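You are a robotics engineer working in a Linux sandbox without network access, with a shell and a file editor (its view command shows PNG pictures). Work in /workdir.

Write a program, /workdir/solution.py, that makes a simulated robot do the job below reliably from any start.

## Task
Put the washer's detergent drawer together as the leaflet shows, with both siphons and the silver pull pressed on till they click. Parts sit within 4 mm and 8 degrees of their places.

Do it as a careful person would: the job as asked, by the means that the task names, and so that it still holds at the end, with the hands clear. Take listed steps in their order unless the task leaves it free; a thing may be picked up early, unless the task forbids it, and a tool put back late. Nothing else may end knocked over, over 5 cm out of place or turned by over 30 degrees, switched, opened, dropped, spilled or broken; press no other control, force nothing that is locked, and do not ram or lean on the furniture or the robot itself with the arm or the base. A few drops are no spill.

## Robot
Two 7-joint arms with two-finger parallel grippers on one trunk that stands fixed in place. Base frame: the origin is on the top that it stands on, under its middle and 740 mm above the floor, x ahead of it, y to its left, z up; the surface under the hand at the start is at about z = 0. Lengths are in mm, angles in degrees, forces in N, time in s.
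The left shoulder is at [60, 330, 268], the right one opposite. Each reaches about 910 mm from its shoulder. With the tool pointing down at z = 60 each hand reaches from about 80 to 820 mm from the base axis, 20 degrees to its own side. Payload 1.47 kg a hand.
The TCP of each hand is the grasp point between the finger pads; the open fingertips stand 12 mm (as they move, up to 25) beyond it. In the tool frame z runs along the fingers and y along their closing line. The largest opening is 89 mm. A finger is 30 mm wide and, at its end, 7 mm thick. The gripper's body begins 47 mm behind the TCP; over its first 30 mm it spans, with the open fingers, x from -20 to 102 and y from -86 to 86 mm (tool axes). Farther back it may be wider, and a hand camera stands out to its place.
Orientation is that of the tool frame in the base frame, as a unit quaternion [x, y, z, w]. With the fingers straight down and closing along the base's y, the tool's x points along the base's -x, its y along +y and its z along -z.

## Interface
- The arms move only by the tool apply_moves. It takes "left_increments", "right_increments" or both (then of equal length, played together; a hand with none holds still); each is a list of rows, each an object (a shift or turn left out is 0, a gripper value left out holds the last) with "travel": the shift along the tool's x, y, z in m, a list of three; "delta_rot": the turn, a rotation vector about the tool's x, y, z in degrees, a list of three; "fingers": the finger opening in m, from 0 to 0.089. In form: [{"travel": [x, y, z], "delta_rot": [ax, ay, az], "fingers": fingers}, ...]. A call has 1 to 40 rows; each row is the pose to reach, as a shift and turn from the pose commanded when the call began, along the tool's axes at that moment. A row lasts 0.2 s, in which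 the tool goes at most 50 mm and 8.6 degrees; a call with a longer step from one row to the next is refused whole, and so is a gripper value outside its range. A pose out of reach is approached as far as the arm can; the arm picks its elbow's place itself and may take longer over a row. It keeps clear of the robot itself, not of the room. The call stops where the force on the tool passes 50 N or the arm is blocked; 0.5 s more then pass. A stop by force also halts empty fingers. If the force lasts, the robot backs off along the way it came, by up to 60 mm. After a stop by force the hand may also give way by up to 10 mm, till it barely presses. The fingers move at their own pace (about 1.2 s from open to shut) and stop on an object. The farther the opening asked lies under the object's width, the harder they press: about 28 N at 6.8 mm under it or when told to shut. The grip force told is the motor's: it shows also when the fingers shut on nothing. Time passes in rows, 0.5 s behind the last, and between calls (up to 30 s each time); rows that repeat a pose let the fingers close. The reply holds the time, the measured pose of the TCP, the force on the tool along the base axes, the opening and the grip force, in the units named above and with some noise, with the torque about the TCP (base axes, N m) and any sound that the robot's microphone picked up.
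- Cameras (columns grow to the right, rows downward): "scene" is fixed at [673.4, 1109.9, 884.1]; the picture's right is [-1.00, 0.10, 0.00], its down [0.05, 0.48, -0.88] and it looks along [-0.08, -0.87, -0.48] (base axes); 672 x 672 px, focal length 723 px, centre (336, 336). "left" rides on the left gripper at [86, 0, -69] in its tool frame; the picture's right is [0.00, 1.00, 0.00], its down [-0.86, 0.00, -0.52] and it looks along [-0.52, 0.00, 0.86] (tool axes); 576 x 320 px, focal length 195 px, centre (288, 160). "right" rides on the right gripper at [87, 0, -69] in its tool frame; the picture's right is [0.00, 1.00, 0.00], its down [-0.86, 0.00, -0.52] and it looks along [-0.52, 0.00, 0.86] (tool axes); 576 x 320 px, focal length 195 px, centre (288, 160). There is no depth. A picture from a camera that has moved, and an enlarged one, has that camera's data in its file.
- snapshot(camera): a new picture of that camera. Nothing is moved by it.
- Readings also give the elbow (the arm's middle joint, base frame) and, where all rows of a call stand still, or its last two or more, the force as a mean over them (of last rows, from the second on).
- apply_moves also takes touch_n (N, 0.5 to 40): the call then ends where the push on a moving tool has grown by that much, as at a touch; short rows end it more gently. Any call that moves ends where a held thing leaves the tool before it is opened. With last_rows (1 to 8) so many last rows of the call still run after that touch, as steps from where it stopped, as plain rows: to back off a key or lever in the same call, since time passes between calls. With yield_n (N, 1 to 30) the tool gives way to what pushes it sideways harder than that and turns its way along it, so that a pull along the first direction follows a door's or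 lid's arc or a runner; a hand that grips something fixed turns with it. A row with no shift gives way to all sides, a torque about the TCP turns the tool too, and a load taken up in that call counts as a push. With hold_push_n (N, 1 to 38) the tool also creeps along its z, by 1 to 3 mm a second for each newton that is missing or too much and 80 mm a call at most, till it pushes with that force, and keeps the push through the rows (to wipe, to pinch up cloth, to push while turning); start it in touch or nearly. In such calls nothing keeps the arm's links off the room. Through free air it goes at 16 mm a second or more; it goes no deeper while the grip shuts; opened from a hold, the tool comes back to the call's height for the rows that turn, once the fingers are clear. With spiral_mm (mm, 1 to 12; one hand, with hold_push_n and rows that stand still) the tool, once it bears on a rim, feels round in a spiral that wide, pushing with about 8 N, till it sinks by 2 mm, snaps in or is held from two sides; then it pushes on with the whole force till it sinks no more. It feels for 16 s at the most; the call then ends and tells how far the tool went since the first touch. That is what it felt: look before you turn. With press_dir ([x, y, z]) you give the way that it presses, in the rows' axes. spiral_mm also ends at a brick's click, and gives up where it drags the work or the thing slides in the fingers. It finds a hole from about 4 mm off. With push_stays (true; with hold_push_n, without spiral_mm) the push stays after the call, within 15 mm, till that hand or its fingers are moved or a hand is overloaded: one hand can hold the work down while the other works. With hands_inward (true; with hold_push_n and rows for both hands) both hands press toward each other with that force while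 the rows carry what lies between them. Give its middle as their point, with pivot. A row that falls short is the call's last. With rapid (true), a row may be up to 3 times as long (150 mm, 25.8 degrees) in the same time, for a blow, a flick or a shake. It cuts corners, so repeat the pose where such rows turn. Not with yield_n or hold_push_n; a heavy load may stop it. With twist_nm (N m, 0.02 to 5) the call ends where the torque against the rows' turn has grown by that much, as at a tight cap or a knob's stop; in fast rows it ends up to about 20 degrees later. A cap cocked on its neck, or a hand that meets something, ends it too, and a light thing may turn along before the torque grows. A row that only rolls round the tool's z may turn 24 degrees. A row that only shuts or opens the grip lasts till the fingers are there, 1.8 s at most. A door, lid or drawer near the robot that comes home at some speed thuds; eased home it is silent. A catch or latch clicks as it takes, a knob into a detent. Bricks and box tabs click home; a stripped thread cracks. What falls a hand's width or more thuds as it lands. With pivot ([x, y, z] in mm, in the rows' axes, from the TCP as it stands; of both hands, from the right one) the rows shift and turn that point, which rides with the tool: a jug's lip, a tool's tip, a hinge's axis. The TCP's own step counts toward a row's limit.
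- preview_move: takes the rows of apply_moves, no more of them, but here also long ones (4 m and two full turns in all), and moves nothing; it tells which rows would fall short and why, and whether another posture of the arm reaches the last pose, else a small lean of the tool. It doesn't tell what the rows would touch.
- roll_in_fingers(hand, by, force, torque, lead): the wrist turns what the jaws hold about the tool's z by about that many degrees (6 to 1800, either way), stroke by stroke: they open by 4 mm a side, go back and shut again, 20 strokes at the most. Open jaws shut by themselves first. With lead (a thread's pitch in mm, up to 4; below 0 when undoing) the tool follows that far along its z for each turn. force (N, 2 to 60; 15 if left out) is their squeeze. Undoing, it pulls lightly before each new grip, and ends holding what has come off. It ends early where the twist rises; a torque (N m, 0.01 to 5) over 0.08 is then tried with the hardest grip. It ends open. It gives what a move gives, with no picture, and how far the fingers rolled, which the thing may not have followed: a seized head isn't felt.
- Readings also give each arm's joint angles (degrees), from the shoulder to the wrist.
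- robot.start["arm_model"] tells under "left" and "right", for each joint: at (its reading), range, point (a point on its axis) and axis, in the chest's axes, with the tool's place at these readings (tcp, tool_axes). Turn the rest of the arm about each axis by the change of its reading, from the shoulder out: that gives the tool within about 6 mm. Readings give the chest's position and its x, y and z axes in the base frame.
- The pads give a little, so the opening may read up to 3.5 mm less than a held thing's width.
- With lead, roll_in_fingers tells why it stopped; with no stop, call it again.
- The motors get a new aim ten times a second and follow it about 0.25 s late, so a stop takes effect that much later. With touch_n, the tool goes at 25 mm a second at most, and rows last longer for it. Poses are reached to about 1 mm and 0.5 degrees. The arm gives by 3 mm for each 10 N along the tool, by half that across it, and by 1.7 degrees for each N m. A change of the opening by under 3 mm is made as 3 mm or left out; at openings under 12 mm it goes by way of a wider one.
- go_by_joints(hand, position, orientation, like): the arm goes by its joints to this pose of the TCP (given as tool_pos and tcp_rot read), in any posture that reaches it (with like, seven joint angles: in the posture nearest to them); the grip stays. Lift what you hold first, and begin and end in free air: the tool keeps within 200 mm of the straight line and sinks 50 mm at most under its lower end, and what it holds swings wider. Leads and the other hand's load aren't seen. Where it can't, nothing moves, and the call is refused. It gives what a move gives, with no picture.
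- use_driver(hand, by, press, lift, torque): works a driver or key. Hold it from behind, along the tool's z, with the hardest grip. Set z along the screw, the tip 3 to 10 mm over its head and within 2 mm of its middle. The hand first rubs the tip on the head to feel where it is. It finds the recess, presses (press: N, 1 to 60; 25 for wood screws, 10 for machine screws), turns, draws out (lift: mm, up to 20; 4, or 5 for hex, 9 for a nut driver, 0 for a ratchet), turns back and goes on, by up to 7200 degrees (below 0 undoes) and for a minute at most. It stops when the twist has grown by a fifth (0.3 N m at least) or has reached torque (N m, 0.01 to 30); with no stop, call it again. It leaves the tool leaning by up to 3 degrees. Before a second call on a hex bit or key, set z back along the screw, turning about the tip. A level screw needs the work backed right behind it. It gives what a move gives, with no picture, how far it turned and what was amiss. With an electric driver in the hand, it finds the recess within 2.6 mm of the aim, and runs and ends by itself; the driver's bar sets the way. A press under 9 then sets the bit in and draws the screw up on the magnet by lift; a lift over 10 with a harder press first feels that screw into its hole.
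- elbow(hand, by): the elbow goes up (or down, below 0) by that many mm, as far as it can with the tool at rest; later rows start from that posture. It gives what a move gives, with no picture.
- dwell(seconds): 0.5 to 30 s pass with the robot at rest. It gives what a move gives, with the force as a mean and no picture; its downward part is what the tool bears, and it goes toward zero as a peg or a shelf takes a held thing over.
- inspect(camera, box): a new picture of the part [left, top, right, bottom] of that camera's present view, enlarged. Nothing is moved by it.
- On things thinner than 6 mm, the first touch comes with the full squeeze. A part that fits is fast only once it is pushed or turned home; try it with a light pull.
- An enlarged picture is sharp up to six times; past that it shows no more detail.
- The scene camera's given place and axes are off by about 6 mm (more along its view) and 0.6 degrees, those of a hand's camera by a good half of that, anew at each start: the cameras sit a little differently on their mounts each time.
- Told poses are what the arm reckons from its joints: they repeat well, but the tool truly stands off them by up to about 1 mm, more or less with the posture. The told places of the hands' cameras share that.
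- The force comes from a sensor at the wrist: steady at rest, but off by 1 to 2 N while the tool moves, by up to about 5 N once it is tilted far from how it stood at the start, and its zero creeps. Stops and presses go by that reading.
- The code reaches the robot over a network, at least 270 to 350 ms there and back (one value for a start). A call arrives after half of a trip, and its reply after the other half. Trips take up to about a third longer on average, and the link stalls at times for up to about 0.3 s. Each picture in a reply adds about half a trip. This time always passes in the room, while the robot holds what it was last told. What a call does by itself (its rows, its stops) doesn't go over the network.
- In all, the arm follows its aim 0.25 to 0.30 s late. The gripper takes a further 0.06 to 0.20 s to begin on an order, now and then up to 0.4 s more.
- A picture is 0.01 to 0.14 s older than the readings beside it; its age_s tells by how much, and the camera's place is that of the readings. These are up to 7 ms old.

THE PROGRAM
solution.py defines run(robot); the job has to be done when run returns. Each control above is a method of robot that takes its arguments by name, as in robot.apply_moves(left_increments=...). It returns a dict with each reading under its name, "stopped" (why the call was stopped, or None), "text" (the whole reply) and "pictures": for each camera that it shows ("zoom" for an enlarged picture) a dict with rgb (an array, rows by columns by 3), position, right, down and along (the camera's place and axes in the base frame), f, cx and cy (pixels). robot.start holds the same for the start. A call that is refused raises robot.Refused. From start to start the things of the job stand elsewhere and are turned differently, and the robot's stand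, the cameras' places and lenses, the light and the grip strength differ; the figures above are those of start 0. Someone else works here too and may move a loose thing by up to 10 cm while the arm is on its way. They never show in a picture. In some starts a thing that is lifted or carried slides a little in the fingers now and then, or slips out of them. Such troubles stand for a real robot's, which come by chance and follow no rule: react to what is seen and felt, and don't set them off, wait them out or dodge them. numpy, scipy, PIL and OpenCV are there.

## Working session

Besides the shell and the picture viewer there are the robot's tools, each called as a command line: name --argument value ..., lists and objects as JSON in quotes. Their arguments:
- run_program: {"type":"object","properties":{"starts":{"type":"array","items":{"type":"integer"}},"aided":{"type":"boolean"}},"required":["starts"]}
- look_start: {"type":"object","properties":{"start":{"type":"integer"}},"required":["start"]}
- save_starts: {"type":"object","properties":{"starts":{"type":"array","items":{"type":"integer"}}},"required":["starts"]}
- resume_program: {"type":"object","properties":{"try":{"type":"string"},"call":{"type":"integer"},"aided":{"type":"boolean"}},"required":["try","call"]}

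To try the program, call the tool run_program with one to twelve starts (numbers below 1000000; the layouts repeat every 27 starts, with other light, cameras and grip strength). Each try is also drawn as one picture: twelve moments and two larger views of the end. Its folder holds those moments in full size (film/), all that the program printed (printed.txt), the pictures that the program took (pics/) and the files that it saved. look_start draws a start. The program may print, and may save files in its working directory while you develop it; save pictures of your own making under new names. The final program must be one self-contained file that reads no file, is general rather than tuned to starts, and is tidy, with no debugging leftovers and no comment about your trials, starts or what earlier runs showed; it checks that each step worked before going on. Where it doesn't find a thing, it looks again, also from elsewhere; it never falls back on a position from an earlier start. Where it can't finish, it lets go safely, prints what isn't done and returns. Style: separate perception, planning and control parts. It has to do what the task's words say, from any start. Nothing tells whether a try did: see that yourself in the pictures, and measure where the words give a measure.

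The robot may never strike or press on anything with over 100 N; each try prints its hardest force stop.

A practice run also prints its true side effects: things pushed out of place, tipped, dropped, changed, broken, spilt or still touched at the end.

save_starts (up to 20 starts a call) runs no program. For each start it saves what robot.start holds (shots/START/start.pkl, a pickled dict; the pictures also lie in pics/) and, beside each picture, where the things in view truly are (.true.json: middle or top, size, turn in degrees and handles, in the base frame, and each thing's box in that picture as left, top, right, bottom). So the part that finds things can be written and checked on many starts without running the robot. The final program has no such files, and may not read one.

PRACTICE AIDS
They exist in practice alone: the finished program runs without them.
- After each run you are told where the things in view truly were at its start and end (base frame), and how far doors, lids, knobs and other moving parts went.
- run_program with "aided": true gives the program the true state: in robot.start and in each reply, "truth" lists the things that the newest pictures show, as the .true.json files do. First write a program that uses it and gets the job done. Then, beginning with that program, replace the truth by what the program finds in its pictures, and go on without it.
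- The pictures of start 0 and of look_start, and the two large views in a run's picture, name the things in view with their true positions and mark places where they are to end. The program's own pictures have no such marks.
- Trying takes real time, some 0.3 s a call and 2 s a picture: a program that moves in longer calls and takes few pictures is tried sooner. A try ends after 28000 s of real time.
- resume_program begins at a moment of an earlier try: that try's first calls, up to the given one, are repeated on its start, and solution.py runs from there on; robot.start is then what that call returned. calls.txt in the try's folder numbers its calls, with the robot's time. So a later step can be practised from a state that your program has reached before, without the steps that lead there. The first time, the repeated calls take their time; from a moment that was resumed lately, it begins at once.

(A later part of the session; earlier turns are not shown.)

```bash
cd /workdir && cat src/job.py
```

```text
class Job:
    """Fits the parts one after the other."""

    def __init__(self, robot):
        self.scene = Scene()
        self.arms = Arms(robot, self.scene)
        self.lookout = Lookout(self.arms, self.scene)

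    def prepare(self):
        self.arms.clear_the_way()
        self.lookout.survey()

    def fit_part(self, part):
        """Looks how things stand with a part and does what that calls for, till it is fitted."""
        setbacks = collections.Counter()
        for _ in range(20):
            if part.fitted or 6 in setbacks.values():
                break
            try:
                if hand := self.arms.loaded():
                    self.carry_on(hand)
                else:
                    self.step(part)
            except Setback as setback:
                print(f"The {part.name}: {setback}.")
                setbacks[str(setback)] += 1
                self.back_off()
        if not part.fitted:
            raise Setback(f"the {part.name} won't go in")

    def step(self, part):
        scene, lookout = self.scene, self.lookout
        views = lookout.locate(part)
        lookout.recheck(views, [thing for thing in scene.known(part) if not getattr(thing, "fitted", False)])
        hand = views[0].hand
        if np.linalg.norm(part.middle - apply(part.base.pose, part.seat)) < 120 and part.misfit()[2] < 25:
            lookout.locate(scene.shell, hand)
        if part.seated() and part.clicked == part.clicks:
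            part.fitted = True
        elif part.engaged() and not part.stuck:
            self.press(part, hand)
        elif transfer := plan_transfer(self.arms.reaches(hand, part), part):
            log("plan", describe(transfer))  # dev
            self.take(part, transfer)
            if transfer.leaving:
                self.deliver(transfer.reach, transfer.leaving)
            elif not self.hand_over(transfer.reach.hand):
                self.set_down(transfer.reach.hand)
        else:
            self.drag(part, hand)

    def carry_on(self, hand):
        """Brings what a hand holds to its seat, by way of the other hand if need be; failing that, sets it down."""
        part = hand.part
        if hand.grip.mishaps >= 3:
            return self.set_down(hand)
        if hand.grip.mishaps:
            for thing in dict.fromkeys((self.scene.shell, part.base)):
                self.lookout.locate(thing)
            self.lookout.held(hand)
        reach = self.arms.reach(hand)
        if lean(hand.grip, np.eye(4)) < 70 and (berth := plan_seating(reach, part, hand.grip)):
            self.deliver(reach, berth)
        elif not self.hand_over(hand):
            self.set_down(hand)

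    def back_off(self):
        """Lifts the hands out from among the things; a part that has left the fingers is taken to lie below them."""
        for hand in self.arms.hands:
            if (part := hand.part) and not hand.pinches(hand.grip.width):
                hand.forget_load()
                fall = Terrain(self.scene.known(part)).headroom(apply(part.pose, part.shape.skin))
                part.pose = shifted(part.pose, -max(fall, 0) * Z)
            if hand.part:
                hand.grip.mishaps += 1
            lowest = apply(hand.tool, hand.skin())[:, 2].min()
            if lowest < TRAVEL_HEIGHT:
                hand.rise(TRAVEL_HEIGHT + 5 - lowest, 8)

    def take(self, part, transfer):
        """Closes the fingers on a part and lifts it."""
        reach, grip, berth = transfer.reach, transfer.grip, transfer.taking
        hand, closing, tip = reach.hand, berth.tool[:3, 1], [fingertip(grip.width) * Z]
        top = apply(part.pose, part.shape.skin)[:, 2].max()
        lowest = apply(berth.tool, hand_skin(berth.opening, True))[:, 2].min()
        above = (top + 10 - lowest) * unit(Z - closing[2] * closing)
        self.arms.go(reach, shifted(berth.tool, above), berth.posture, berth.opening)
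        self.lookout.confirm(hand, part)
        goal = part.pose @ grip.skew @ grip.hold
        part.tried.append(goal)
        hand.settle(shifted(goal, above), tip, 0.8)
        hand.slide(goal, 3, touch_n=5)
        log("down", twist_between(hand.tool, goal))  # dev
        if gap(hand.tool, goal)[0] > 2.5:
            raise Setback("the fingers met something")
        if grip.skims:
            hand.set_fingers(grip.opening(3))
            hand.rise(-10, 0.6, touch_n=3.5)
            log("skim", twist_between(hand.tool, goal), hand.force)  # dev
        slack = apply(inverse(goal), hand.tool[:3, 3]) * (1, 0, 1)
        hand.set_fingers(0)
        log("shut", hand.width, hand.force)  # dev
        if not hand.pinches(grip.width):
            hand.set_fingers(berth.opening)
            raise Setback("the fingers missed it")
        hand.bear(part, replace(grip, hold=grip.hold @ pose(slack)))
        part.clicked = part.stuck = False
        if reason := hand.rise(45, 8):
            raise Setback(f"the lift was {reason}")
        self.lookout.held(hand)

    def hand_over(self, giver):
        """Passes the held part to the other hand in the air; tells whether there is a way to."""
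        part, taker = giver.part, giver.other
        reaches = self.arms.reaches(giver, part)
        meeting = plan_handover(*reaches, part, giver.grip)
        if not meeting:
            return False
        log("meeting", meeting.giving.tool[:3, 3], meeting.giving.tool[:3, 2], meeting.waiting.tool[:3, 2], meeting.grip.width, lean(meeting.grip, np.eye(4)), meeting.cost)  # dev
        self.arms.go(reaches[0], meeting.giving.tool, meeting.giving.posture)
        giver.bear(part, replace(giver.grip, hold=self.lookout.held(giver)))
        self.arms.go_beside(taker, meeting.waiting)
        try:
            self.receive(taker, part, meeting.grip)
        finally:
            empty, berth = (giver, meeting.giving) if taker.part else (taker, meeting.waiting)
            empty.set_fingers(berth.opening)
            empty.slide(empty.tool @ pose(-stand_off(part) * Z), 8)
        self.lookout.held(taker)
        return True

    def receive(self, taker, part, grip):
        """Closes the fingers on a part that the other hand holds out."""
        depth = fingertip(taker.width) - apply(inverse(grip.hold), part.shape.skin)[:, 2].min()
        before = grip.hold @ pose(-(depth + 8) * Z)
        if taker.slide(part.pose @ before, 5, touch_n=8):
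            raise Setback("something is in the other hand's way")
        at = self.lookout.offered(taker, part)
        taker.run([twist_between(taker.tool, at @ before)] * 2)
        taker.slide(at @ grip.hold, 3, touch_n=5)
        log("over", twist_between(taker.tool, at @ grip.hold), taker.force)  # dev
        if gap(taker.tool, at @ grip.hold)[0] > 2.5:
            raise Setback("the other hand's fingers met something")
        slack = apply(inverse(at @ grip.hold), taker.tool[:3, 3]) * (1, 0, 1)
        taker.set_fingers(0)
        log("shut", taker.width, taker.force)  # dev
        if not taker.pinches(grip.width):
            raise Setback("the other hand's fingers missed it")
        taker.other.forget_load()
        taker.bear(part, replace(grip, hold=grip.hold @ pose(slack)))

    def deliver(self, reach, berth):
        hand, part, snaps = reach.hand, reach.hand.part, reach.hand.snaps
        self.insert(reach, berth)
        part.clicked = part.clicks and hand.snaps > snaps
        if part.clicks:
            self.press(part, hand)
        elif not part.mark or len(part.tried) == 1:  # one that may have tumbled is examined anew
            self.check(part, hand)

    def let_go(self, hand, opening):
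        hand.forget_load()
        hand.set_fingers(opening)
        hand.rise(45, 8)

    def set_down(self, hand):
        """Lays the held part on a board."""
        part, reach = hand.part, self.arms.reach(hand)
        berth = plan_setting_down(reach, part, hand.grip, self.scene.boards)
        if not berth:
            raise Setback("there is no place for it")
        goal = berth.goal.pose
        self.arms.go_over(reach, goal @ hand.grip.hold, berth.posture)
        hold = self.lookout.held(hand)
        hand.settle(shifted(goal, 25 * Z) @ hold, apply(inverse(hold), [part.shape.middle]), 1.5)
        hand.slide(shifted(goal, -7 * Z) @ hold, 0.8, touch_n=2.5)
        log("set down", twist_between(hand.tool @ inverse(hold), goal), hand.force)  # dev
        self.let_go(hand, berth.opening)
        part.pose = goal

    def insert(self, reach, berth):
        """Lines a held part up over its seat by sight, lowers it in by touch and lets it go."""
        hand, part, base = reach.hand, reach.hand.part, reach.hand.part.base
        in_base = pose(part.seat, base.pose[:3, :3].T @ berth.goal.pose[:3, :3])
        foot = [(x, y, 0) for x, y in itertools.product(*zip(part.shape.low[:2], part.shape.high[:2]))]
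        self.arms.go_over(reach, berth.goal.pose @ hand.grip.hold, berth.posture)
        for look in range(4):
            hold = self.lookout.held(hand)
            there = self.lookout.follow(hand, base, apply(base.pose, part.seat) + 30 * Z)
            if not there and hand.grip.mishaps < 2:  # after that it has been found anew, and is only hidden from here
                raise Setback(f"the {base.name} has moved")
            seat = base.pose @ in_base
            aim = base.pose @ shifted(in_base, (part.lead_in + 3) * Z + np.multiply(part.stand_off, look == 0)) @ hold
            miss = np.abs(apply(aim @ inverse(hold), foot) - apply(hand.tool @ inverse(hold), foot))[:, :2].max()
            hand.settle(aim, apply(inverse(hold), foot), 0.3 if look else 0.8)
            if look and miss < 1.5:
                break

        def height():
            return (hand.tool @ inverse(hold))[2, 3] - seat[2, 3]

        if not hand.rise(-9, 0.8, touch_n=3):
            log("lead", height(), hand.force, twist_between(hand.tool @ inverse(hold), seat))  # dev
            hand.rise(berth.drop - 1 - height(), 1.2, touch_n=4)
        log("in", height(), hand.force, twist_between(hand.tool @ inverse(hold), seat))  # dev
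        entered = max(berth.drop + 3.5, part.guided)
        if height() > entered and part.clicks and hand.pinches(hand.grip.width):
            hand.run([STILL] * 2, hold_push_n=8, spiral_mm=3, press_dir=(-Z @ hand.tool[:3, :3]).tolist())
            log("SPIRAL", height(), twist_between(hand.tool @ inverse(hold), seat))  # dev
        if height() > entered or not hand.pinches(hand.grip.width):
            raise Setback("it doesn't find its way in")
        self.let_go(hand, berth.opening)
        part.pose = shifted(seat, max(height() - 45 - berth.drop, 0) * Z)

    def press(self, part, hand):
        """Presses a part home with the shut fingertips, harder and harder till it clicks."""
        crown = part.crown or (0, 0, part.shape.high[2])
        seat = part.base.pose @ pose(part.seat, part.base.pose[:3, :3].T @ part.pose[:3, :3])
        way = apply(seat, crown) - apply(part.pose, crown)
        headings = yaw_of(seat) + np.arange(0, 360, 45)
        for reach in self.arms.reaches(hand, part):
            if berth := plan_poke(reach, apply(part.pose, crown), headings, (0 * Z, way[2] * Z)):
                break
        else:
            raise Setback("the fingers can't get at its top")
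        hand, tip = reach.hand, [fingertip(0) * Z]
        self.arms.go(reach, shifted(berth.tool, 25 * Z), berth.posture, 0)
        at = self.lookout.glance(hand, part, (1, 1, 3, 1, 1, 1))
        if at is None:
            raise Setback("it isn't in its seat")
        berth.tool[:3, 3] += apply(at, crown) - apply(part.pose, crown)
        hand.settle(shifted(berth.tool, 10 * Z), tip, 0.8)

        def height():
            return apply(hand.tool, tip)[0, 2] - apply(seat, crown)[2]

        snaps, rest = hand.snaps, hand.force
        hand.rise(-height() - 4, 1.2, touch_n=4)
        log("touch", height(), hand.force)  # dev
        limit = 42 if part.clicks and not part.clicked else 15
        for _ in range(16):
            missing = limit - (hand.force - rest)[2]
            if missing < 3 or hand.snaps > snaps or hand.rise(-min(2.5, missing / 5), 1.0):
                break
            log("press", height(), hand.force)  # dev
        part.clicked = part.clicks and (part.clicked or hand.snaps > snaps or (missing < 3 and height() < 2))
        part.stuck = not part.clicked if part.clicks else height() > 3.5
        hand.run([up * UPWARD for up in (4, 8, 14, 25, 40, 55)])
        part.pose = seat
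        self.check(part, hand)

    def check(self, part, hand):
        """Notes the part as fitted if the pictures from where the hand is show it in its seat."""
        local = inverse(part.base.pose) @ part.pose
        if self.lookout.follow(hand, part.base, part.middle):
            part.pose = part.base.pose @ local
            at = self.lookout.glance(hand, part, (0.7, 0.7, 4, 1.5, 1.5, 1))
            if at is not None:
                part.pose = at
                part.fitted = part.seated() and part.clicked == part.clicks
        log("CHECK", part.name, part.fitted, list(part.misfit()))  # dev

    def drag(self, part, hand):
        """Presses lightly on a part that can't be taken hold of, and draws it to where there is more room."""
        for reach in self.arms.reaches(hand, part):
            berth, way = plan_dragging(reach, part)
            if berth:
                hand = reach.hand
                self.arms.go(reach, shifted(berth.tool, 25 * Z), berth.posture, 0)
                self.lookout.confirm(hand, part)
                if not hand.rise(-30, 1.2, touch_n=3):
                    raise Setback("the fingers missed it")
                log("DRAG", way, twist_between(hand.tool, berth.tool), hand.force)  # dev
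                hand.slide(shifted(hand.tool, way), 2, hold_push_n=5)
                log("dragged", twist_between(hand.tool, berth.tool), hand.force)  # dev
                hand.rise(50, 8)
                part.pose = shifted(part.pose, way)
                return
        raise Setback("it can't be taken hold of")

    def inspect(self):
        """Looks at the drawer from several sides; a part that isn't seen in its seat no longer counts as fitted."""
        scene, shell = self.scene, self.scene.shell
        views = self.lookout.around(shell, 210, 4)
        if self.lookout.find(shell, views, shell.middle, 20) < 0.42:
            self.lookout.locate(shell)
            views = self.lookout.around(shell, 210, 4)
        for part in scene.parts:
            others = scene.known(part)
            part.pose = fit(part.shape, part.pose, views, (2, 2, 3, 2, 2, 2), (3, 2, 1.4, 1, 0.7, 0.5), others)
            part.fitted = part.fitted and support(part.shape, part.pose, views, others)[0] > 0.4 and part.seated()
            log("FINAL", part.name, part.fitted, support(part.shape, part.pose, views, others)[0], list(part.misfit()))  # dev

    def withdraw(self):
        """Sets down what is still held and takes the hands clear."""
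        for hand in self.arms.hands:
            with contextlib.suppress(Setback):
                if hand.part:
                    self.set_down(hand)
            if hand.part:
                hand.rise(-apply(hand.tool, hand.skin())[:, 2].min(), 4, touch_n=3)
                self.let_go(hand, hand.width + 10)
            with contextlib.suppress(Setback):
                self.back_off()
                self.arms.park(hand)


def run(robot):
    job = Job(robot)
    parts = job.scene.parts
    try:
        job.prepare()
        for _ in range(3):
            for part in parts:
                job.fit_part(part)
            job.inspect()
            if all(part.fitted for part in parts):
                break
    except (Setback, robot.Refused) as trouble:
        print(f"Stopped: {trouble}.")
    job.withdraw()
    missing = [part.name for part in parts if not part.fitted]
    print(f"Not fitted: {', '.join(missing)}." if missing else "The drawer is put together.")
```

```bash
cd /workdir && cat src/look.py src/scene.py
```

```text
class Lookout:
    """Takes the cameras where they show the things, and keeps the scene up to date."""

    def __init__(self, arms, scene):
        self.arms, self.scene = arms, scene

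    def overview(self, aside=0):
        """Pictures of the whole table from high above."""
        views = []
        for hand, side in zip(self.arms.hands, (1, -1)):
            reach = self.arms.reach(hand)
            for x, y, z, pitch in ((430, 150, 480, -12), (620, 130, 450, -15), (630, 380, 440, -30)):
                camera = pose((x - aside, side * (y + aside), z), tool_down(180, pitch) @ CAMERA[:3, :3])
                tool = camera @ inverse(CAMERA)
                if self._go_to_any(reach, [(tool, reach.posture(tool)[0])]):
                    views.append(hand.picture())
        return views

    def _go_to_any(self, reach, stations):
        """Takes the hand to the first of the stations that it gets to."""
        for tool, posture in itertools.islice(stations, 3):
            if posture is not None and reach.route(tool, posture, reach.hand.skin(NARROW)):
                self.arms.go(reach, tool, posture, NARROW)
                return True
        return False

    def circle(self, hand, thing, distance, count, variety=-0.1):
        """Takes a hand round a thing, and counts off each place from which its camera shows it."""
        reach, others, earlier = self.arms.reach(hand), self.scene.known(thing), []
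        top = apply(thing.pose, thing.shape.skin)
        top = top[top[:, 2] >= np.median(top[:, 2])][::max(1, len(top) // 60)]

        def hiding(eye):
            hidden = [t.shape.pierced(apply(inverse(t.pose), eye), apply(inverse(t.pose), top + 2 * Z)) for t in others]
            return np.any(hidden, axis=0).mean() > 0.35

        for _ in range(count):
            stations = plan_view(reach, thing.middle, distance, earlier, hand.skin(NARROW), hiding, variety)
            if self._go_to_any(reach, stations):
                earlier.append(hand.tool @ CAMERA)
                yield len(earlier)

    def around(self, thing, distance, count=3, margin=np.inf):
        """Pictures of a thing from several sides, with as much of a margin around it as the camera sees."""
        hand = self.arms.nearest(thing.middle)
        return [hand.picture(thing.middle, thing.shape.radius + margin)
                for _ in self.circle(hand, thing, distance, count)]

    def find(self, thing, views, centre=TABLE_MIDDLE, radius=550, enough=0.3):
        """Searches pictures for a thing and notes it if they bear it out well enough."""
        floors = (4, 40) if isinstance(thing, Part) and radius < 200 else (4,) if isinstance(thing, Part) else (0,)
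        hints = [] if thing.pose is None else [thing.pose]
        at, share = search(thing, views, centre, radius, self.scene.known(thing), floors, hints) if views else (None, 0)
        log("find", thing.name, radius, share, [round(r[0], 2) for r in DEBUG[:4]], truth(thing, at))  # dev
        if share > enough:
            self.scene.put(thing, at)
        return share

    def calibrate(self, hand):
        """Learns from the shell how the hand's camera sits and what white looks like in it."""
        shell = self.scene.shell
        for distance in (260, 290, 240):
            wide, close = [], []
            for _ in self.circle(hand, shell, distance, 4, 0.3):
                wide.append(hand.picture())
                if np.linalg.norm(wide[-1].camera[:3, 3] - shell.middle) > 300:
                    close.append(hand.picture(shell.middle, shell.shape.radius))
            reaches = 6, 6, 4, 4, 2.5, 2.5, 1.5, 1, 0.7, 0.5, 0.4
            at = fit(shell.shape, shell.pose, wide + close, FLAT, reaches, hands=[hand])
            shares = [support(shell.shape, at, [view])[0] for view in wide]
            log("calibrate", hand.name, shares, twist_between(np.eye(4), hand.mount), truth(shell, at))  # dev
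            if len(wide) > 2 and min(shares) > 0.32 and np.mean(shares) > 0.4:
                self.scene.put(shell, at)
                whites = [view.chroma()[view.silhouette(shell.shape.solids, at, 0) & view.clear] for view in wide]
                hand.white = np.median(np.vstack(whites), axis=0)
                return wide
            hand.mount = np.eye(4)
            self.find(shell, self.around(shell, 330, 2), shell.middle, 200)
        raise Setback(f"the {hand.name} camera doesn't show the shell well")

    def survey(self):
        """Finds everything on the table."""
        scene, overview = self.scene, []
        large = *scene.boards, scene.shell, scene.leaflet
        for aside in (0, 70):
            overview += self.overview(aside)
            if min([self.find(thing, overview, enough=0.15) for thing in large]) > 0.3:
                break
        for thing in large:
            if thing.pose is None:
                raise Setback(f"the {thing.name} isn't to be seen")
        for hand in self.arms.hands:
            self.arms.choose_home(hand)
        views = []
        for hand in reversed(self.arms.hands):
            views += self.calibrate(hand)
            for board in scene.boards:
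                if hand is self.arms.nearest(board.middle):
                    views += self.around(board, 270)
        self._tell_boards_apart(views)
        self.find(scene.leaflet, overview, scene.leaflet.middle, 30)
        self.recheck(views, (*scene.boards, scene.leaflet))
        plainest_first = sorted(scene.parts, key=lambda part: (part.colour in COLOURLESS, part.colour != "white"))
        doubtful = [part for part in plainest_first if self.find(part, views, part.board.middle, 240) < 0.5
                    and self.find(part, views, *self.workplace()) < 0.55]
        for part in doubtful:
            self.locate(part)

    def workplace(self):
        """The places around which a part is most likely to lie, and how far around them."""
        return [thing.middle for thing in (*self.scene.boards, self.scene.shell)], 280

    def _tell_boards_apart(self, views):
        boards, others = self.scene.boards, self.scene.known(*self.scene.boards)
        places = [board.middle for board in boards]
        ways = [[search(board, views, place, 40, others, (0,)) for board, place in zip(boards, order)]
                for order in (places, places[::-1])]
        log("boards", [[share for _, share in way] for way in ways])  # dev
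        for board, (at, _) in zip(boards, max(ways, key=lambda way: sum(share for _, share in way))):
            board.pose = at

    def locate(self, thing, looker=None):
        """Looks closely at a thing; where it isn't, looks around that place and then farther and farther."""
        scene, loose, last = self.scene, isinstance(thing, Part), thing.pose
        for attempt in range(4):
            if attempt == 1 and last is not None:
                self.find(thing, self.around(thing, 280, margin=115), thing.middle, 170)
            elif attempt or last is None:
                places = *scene.boards, scene.shell
                views = [view for place in places for view in self.around(place, 220 + 40 * attempt)]
                if loose and attempt < 3:
                    self.find(thing, views, *self.workplace())
                else:
                    self.find(thing, views + (self.overview() if attempt > 2 else []))
            if thing.pose is not None:
                hand, place = looker if looker and not attempt else self.arms.nearest(thing.middle), thing.middle
                if self.examine(hand, thing, attempt):
                    thing.ghosts.clear()
                    return [hand.picture(), hand.other.picture()]
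                if loose and attempt:
                    thing.ghosts.append(place)
                scene.put(thing, last)
        raise Setback(f"the {thing.name} isn't to be seen")

    def examine(self, hand, thing, failures):
        """Whether enlarged pictures from several sides show a thing near where it is thought to be."""
        stations = self.circle(hand, thing, max(190, 2.2 * thing.shape.radius), 6)
        close = [hand.picture(thing.middle, thing.shape.radius + 24) for _ in itertools.islice(stations, 3)]
        if not isinstance(thing, Part):
            return self.find(thing, close, thing.middle, 130) > 0.42
        if self.find(thing, close, thing.middle, 38) < (0.6 if failures == 0 or thing.colour == "dark" else 0.52):
            return False
        while thing.mark and (thing.carried or thing.mark == "hooks" or thing.pose[2, 2] < 0.9):
            thing.pose, sure = right_way_round(thing, thing.pose, close, self.scene.known(thing))
            if sure or not next(stations, None):
                break
            close.append(hand.picture(thing.middle, thing.shape.radius + 8))
        return True

    def recheck(self, views, things):
        """Follows those of the things that the pictures no longer show in their places."""
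        for thing in things:
            share, count = support(thing.shape, thing.pose, views, self.scene.known(thing), 1.5)
            log("recheck" if count <= 40 or share >= 0.33 else "MOVED", thing.name, share, count, truth(thing, thing.pose))  # dev
            if count > 40 and share < 0.33:
                if isinstance(thing, Part):
                    self.find(thing, views, thing.middle, 130, 0.55)
                else:
                    self.locate(thing)

    def glance(self, hand, part, play):
        """A part's pose as one picture from where the hand is corrects it, or None if it isn't there."""
        view = hand.picture(part.middle, part.shape.radius + 10)
        at, share = refit(part.shape, part.pose, view, play, self.scene.known(part))
        log("glance", part.name, share, twist_between(part.pose, at), truth(part, at))  # dev
        return at if share > 0.42 else None

    def confirm(self, hand, part):
        """Makes sure that a part still lies under the hand that has come for it, unless it is hidden from there."""
        view, others = hand.picture(part.middle, part.shape.radius + 8), self.scene.known(part)
        log("in view", support(part.shape, part.pose, [view], others)[1])  # dev
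        if support(part.shape, part.pose, [view], others)[1] > 15:
            at, share = refit(part.shape, part.pose, view, (1.2, 1.2, 0.7, 0.7, 0.7, 1), others)
            log("confirm", part.name, share, twist_between(part.pose, at), truth(part, at))  # dev
            if share < 0.42:
                raise Setback("it is no longer there")
            part.pose = at

    def offered(self, taker, part):
        """The pose of the part that the other hand holds out."""
        view = taker.picture(part.middle, part.shape.radius + 8)
        at, share = fit_offered(part, view, taker.other.tool, self.scene.known())
        log("offered", part.name, share, twist_between(part.pose, at), truth(part, at))  # dev
        if share < 0.42:
            raise Setback("the other hand doesn't see it")
        return at

    def follow(self, hand, base, target):
        """Corrects the poses of the shell and of a base that hangs on it by one picture; tells if they are there."""
        scene, shell, view = self.scene, self.scene.shell, hand.picture(target, 105)
        at, share = refit(shell.shape, shell.pose, view, (3, 3, 0.4, 0.1, 0.1, 0.7), scene.known(shell), reach=6)
        log("follow shell", share, twist_between(shell.pose, at), truth(shell, at))  # dev
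        if share > 0.28 and base is not shell:
            scene.put(shell, at)
            at, share = fit_hung(base, view, scene.known(base))
            log("follow", base.name, share, twist_between(base.pose, at), truth(base, at))  # dev
        if share > 0.28:
            scene.put(base, at)
        return share > 0.28

    def held(self, hand):
        """Where the tool is in the frame of the part that it holds."""
        part, grip = hand.part, hand.grip
        view = hand.picture(part.middle, part.shape.radius + 4)
        hold, share = fit_held(part, view, grip.hold, grip.pinch.spot, self.scene.known())
        log("held", share, hand.width, twist_between(inverse(grip.hold) @ pose(part.shape.middle), inverse(hold) @ pose(part.shape.middle)), truth(part, hand.tool @ inverse(hold)))  # dev
        if not hand.pinches(grip.width):
            raise Setback("it is no longer in the fingers")
        if share < 0.45:
            return grip.hold
        distance, by = gap(hold, grip.hold)
        if by > 20:
            hand.bear(part, replace(grip, hold=hold, mishaps=grip.mishaps + 2))
            raise Setback("it has swung round in the fingers")
        if distance > 2 or by > 4:
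            hand.bear(part, replace(grip, hold=hold))
        return hold


class Scene:
    """What is known of where the things are."""

    def __init__(self):
        self.shell, (self.leaflet, *self.boards), self.parts = drawer()

    def known(self, *but):
        """The things that have been found and aren't in a hand."""
        things = self.leaflet, *self.boards, self.shell, *(part for part in self.parts if not part.held)
        return [thing for thing in things if thing.pose is not None and thing not in but]

    def put(self, thing, at):
        """Notes a thing's pose; what is fitted to it goes along, and so does what lies on a board that was moved."""
        moved = thing in self.boards and thing.pose is not None and gap(thing.pose, at)[0] > 15
        for part in (part for part in self.known() if part in self.parts):
            local = moved and apply(inverse(thing.pose), part.middle)
            if (part.fitted and part.base is thing) or (moved and (np.abs(local) < thing.shape.high)[:2].all()):
                self.put(part, at @ inverse(thing.pose) @ part.pose)
        thing.pose = at


def refit(shape, guess, view, play, others, axes=np.eye(3), reach=2):
    """A pose that is known to within `reach` as one more picture corrects it, and its support."""
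    reaches = [r for r in (6, 6, 4, 3, 2, 2, 1.4, 1, 0.7, 0.5, 0.4) if r <= reach]
    at = fit(shape, guess, [view], play, reaches, others, axes, trust=30)
    return at, support(shape, at, [view], others, 0.4)[0]


def fit_held(part, view, hold, spot, others):
    """How a part that was pinched at a spot sits in the fingers, and its support.

    Mostly it has just sunk a little. Where that doesn't fit it may have slid, and failing that, swung far round.
    """
    tool, guess, results = view.tool, view.tool @ inverse(hold), []
    pads, down = pose(apply(guess, spot), tool[:3, :3]), -unit(tool[2, :3] * (1, 0, 1))

    def moved(x, z, by):
        return pads @ pose((x, 0, z), turn(Y, by)) @ inverse(pads) @ guess

    def consider(start, play, doubt):
        at, share = refit(part.shape, start, view, play, others, tool[:3, :3])
        results.append((share - doubt, inverse(at) @ tool, share))

    def best():
        return max(results, key=lambda result: result[0])[1:]

    for by in (0, 3, 6, 9):
        consider(moved(by * down[0], by * down[2], 0), (1, 1, 1, 0.7, 1.2, 0.7), by / 150)
    if best()[1] < 0.55:
        for x, z, by in itertools.product((0, -4, 4, -9, 9), (0, -4, 4, 9), (0, -10, 10)):
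            consider(moved(x, z, by), (3, 1, 3, 0.7, 5, 0.7), 0.12 + np.linalg.norm([x, z, by / 2]) / 200)
    if best()[1] < 0.63:
        grid = itertools.product(range(-24, 25, 3), range(-12, 16, 3), range(-98, 99, 7))
        starts = np.array([moved(*change) for change in grid])
        for start in _peaks(Probe(part, [view], others), starts, 3, range(6), 10):
            middles = apply(start, part.shape.middle), apply(guess, part.shape.middle)
            if angle(start[:3, 2], guess[:3, 2]) > 15 or np.linalg.norm(np.subtract(*middles)) > 12:
                consider(start, (3, 1, 3, 3, 8, 4), 0.22)
    return best()


def fit_hung(part, view, others):
    """The pose of a part that hangs on the shell with some play; with its support."""
    results = []
    for shift in itertools.product((0, -2.5, 2.5), (0, -1.5, 1.5, -3, 3), (0,)):
        at, share = refit(part.shape, part.pose @ pose(shift), view, (1, 1, 0.4, 0.1, 0.1, 0.5), others)
        results.append((share - gap(at, part.pose)[0] / 25, at, share))
        if results[0][2] > 0.5:
            break
    return max(results, key=lambda result: result[0])[1:]


def fit_offered(part, view, tool, others):
    """The pose of a part that another tool holds, in whose fingers it may have slid; with its support."""
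    results = []
    for slide in itertools.product((0, -4, 4, -8, 8), (0,), (0, -4, 4, -8, 8)):
        guess = shifted(part.pose, tool[:3, :3] @ slide)
        at, share = refit(part.shape, guess, view, (2.5, 2.5, 2.5, 1.5, 1.5, 1.5), others)
        results.append((share - np.linalg.norm(slide) / 80, at, share))
    return max(results, key=lambda result: result[0])[1:]


def _in_sight(view, points, others):
    seen = view.shows(points)
    for other in others:
        seen &= ~other.shape.pierced(apply(inverse(other.pose), view.camera[:3, 3]), apply(inverse(other.pose), points))
    return seen


def _ribs(flap, at, view, others):
    """How plainly three ribs show near a flap's top."""
    heights, face = np.arange(42.5, 51.5, 0.25), 2.2 * np.sign(apply(inverse(at), view.camera[:3, 3])[1])
    points = apply(at, [(x, face, z) for z in heights for x in range(-9, 10, 3)])
    tones = _sample(view.tones, view.project(points).reshape(len(heights), -1, 2)).mean(axis=(1, 2))
    waves = (np.gradient(tones) * np.exp(2j * np.pi * heights / 3)).reshape(3, -1).sum(axis=1)
    return 12 * max((waves * np.exp(-1j * np.angle(waves.sum()))).real.min(), 0) * _in_sight(view, points, others).all()


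def _rim(cup, at, view, others):
    """How much brighter than its inside the cup's rim shows, beyond what the rounded edges of its bottom do."""
    around = turn(Z, np.arange(0, 360, 10)[:, None]) @ X
    square = around / np.abs(around).max(axis=1, keepdims=True)
    rim, inside = (apply(at, square * (29 - inset, 23.5 - inset, 0) + cup.high[2] * Z) for inset in (0, 4))
    seen = _in_sight(view, rim, others) & (unit(view.camera[:3, 3] - rim) @ at[:3, 2] > 0.3)
    rim, inside = _sample(view.tones, view.project(np.stack([rim, inside]))).mean(axis=2)
    return 5 * ((rim - inside - 0.22) * seen).mean()


def _hooks(panel, at, view, others):
    """How many more of the panel's edges the picture bears out than it would by chance."""
    share, count = support(panel, at, [view], others)
    return (share - 0.3) * count / 15


def right_way_round(part, at, views, others):
    """Of the poses that share a part's outline, the one that shows its mark best; and whether that is beyond doubt."""
    plainness, pivot, axis, spins = {"ribs": (_ribs, part.shape.middle, Y, [180]), "hooks": (_hooks, -7 * Y, Z, [180]),
                                     "rim": (_rim, part.shape.middle, X, [90, 180, 270])}[part.mark]
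    guesses = [at @ pose(pivot, turn(axis, spin)) @ pose(-pivot) for spin in spins]
    ways = [at] + [fit(part.shape, guess, views, LOOSE, (1, 0.7, 0.5), others) for guess in guesses]
    scores = np.array([sum(plainness(part.shape, way, view, others) for view in views) for way in ways])
    scores += [0.3 * way[2, 2] for way in ways]
    log("mark", part.name, scores)  # dev
    return ways[scores.argmax()], (scores > scores.max() - 1).sum() == 1
```

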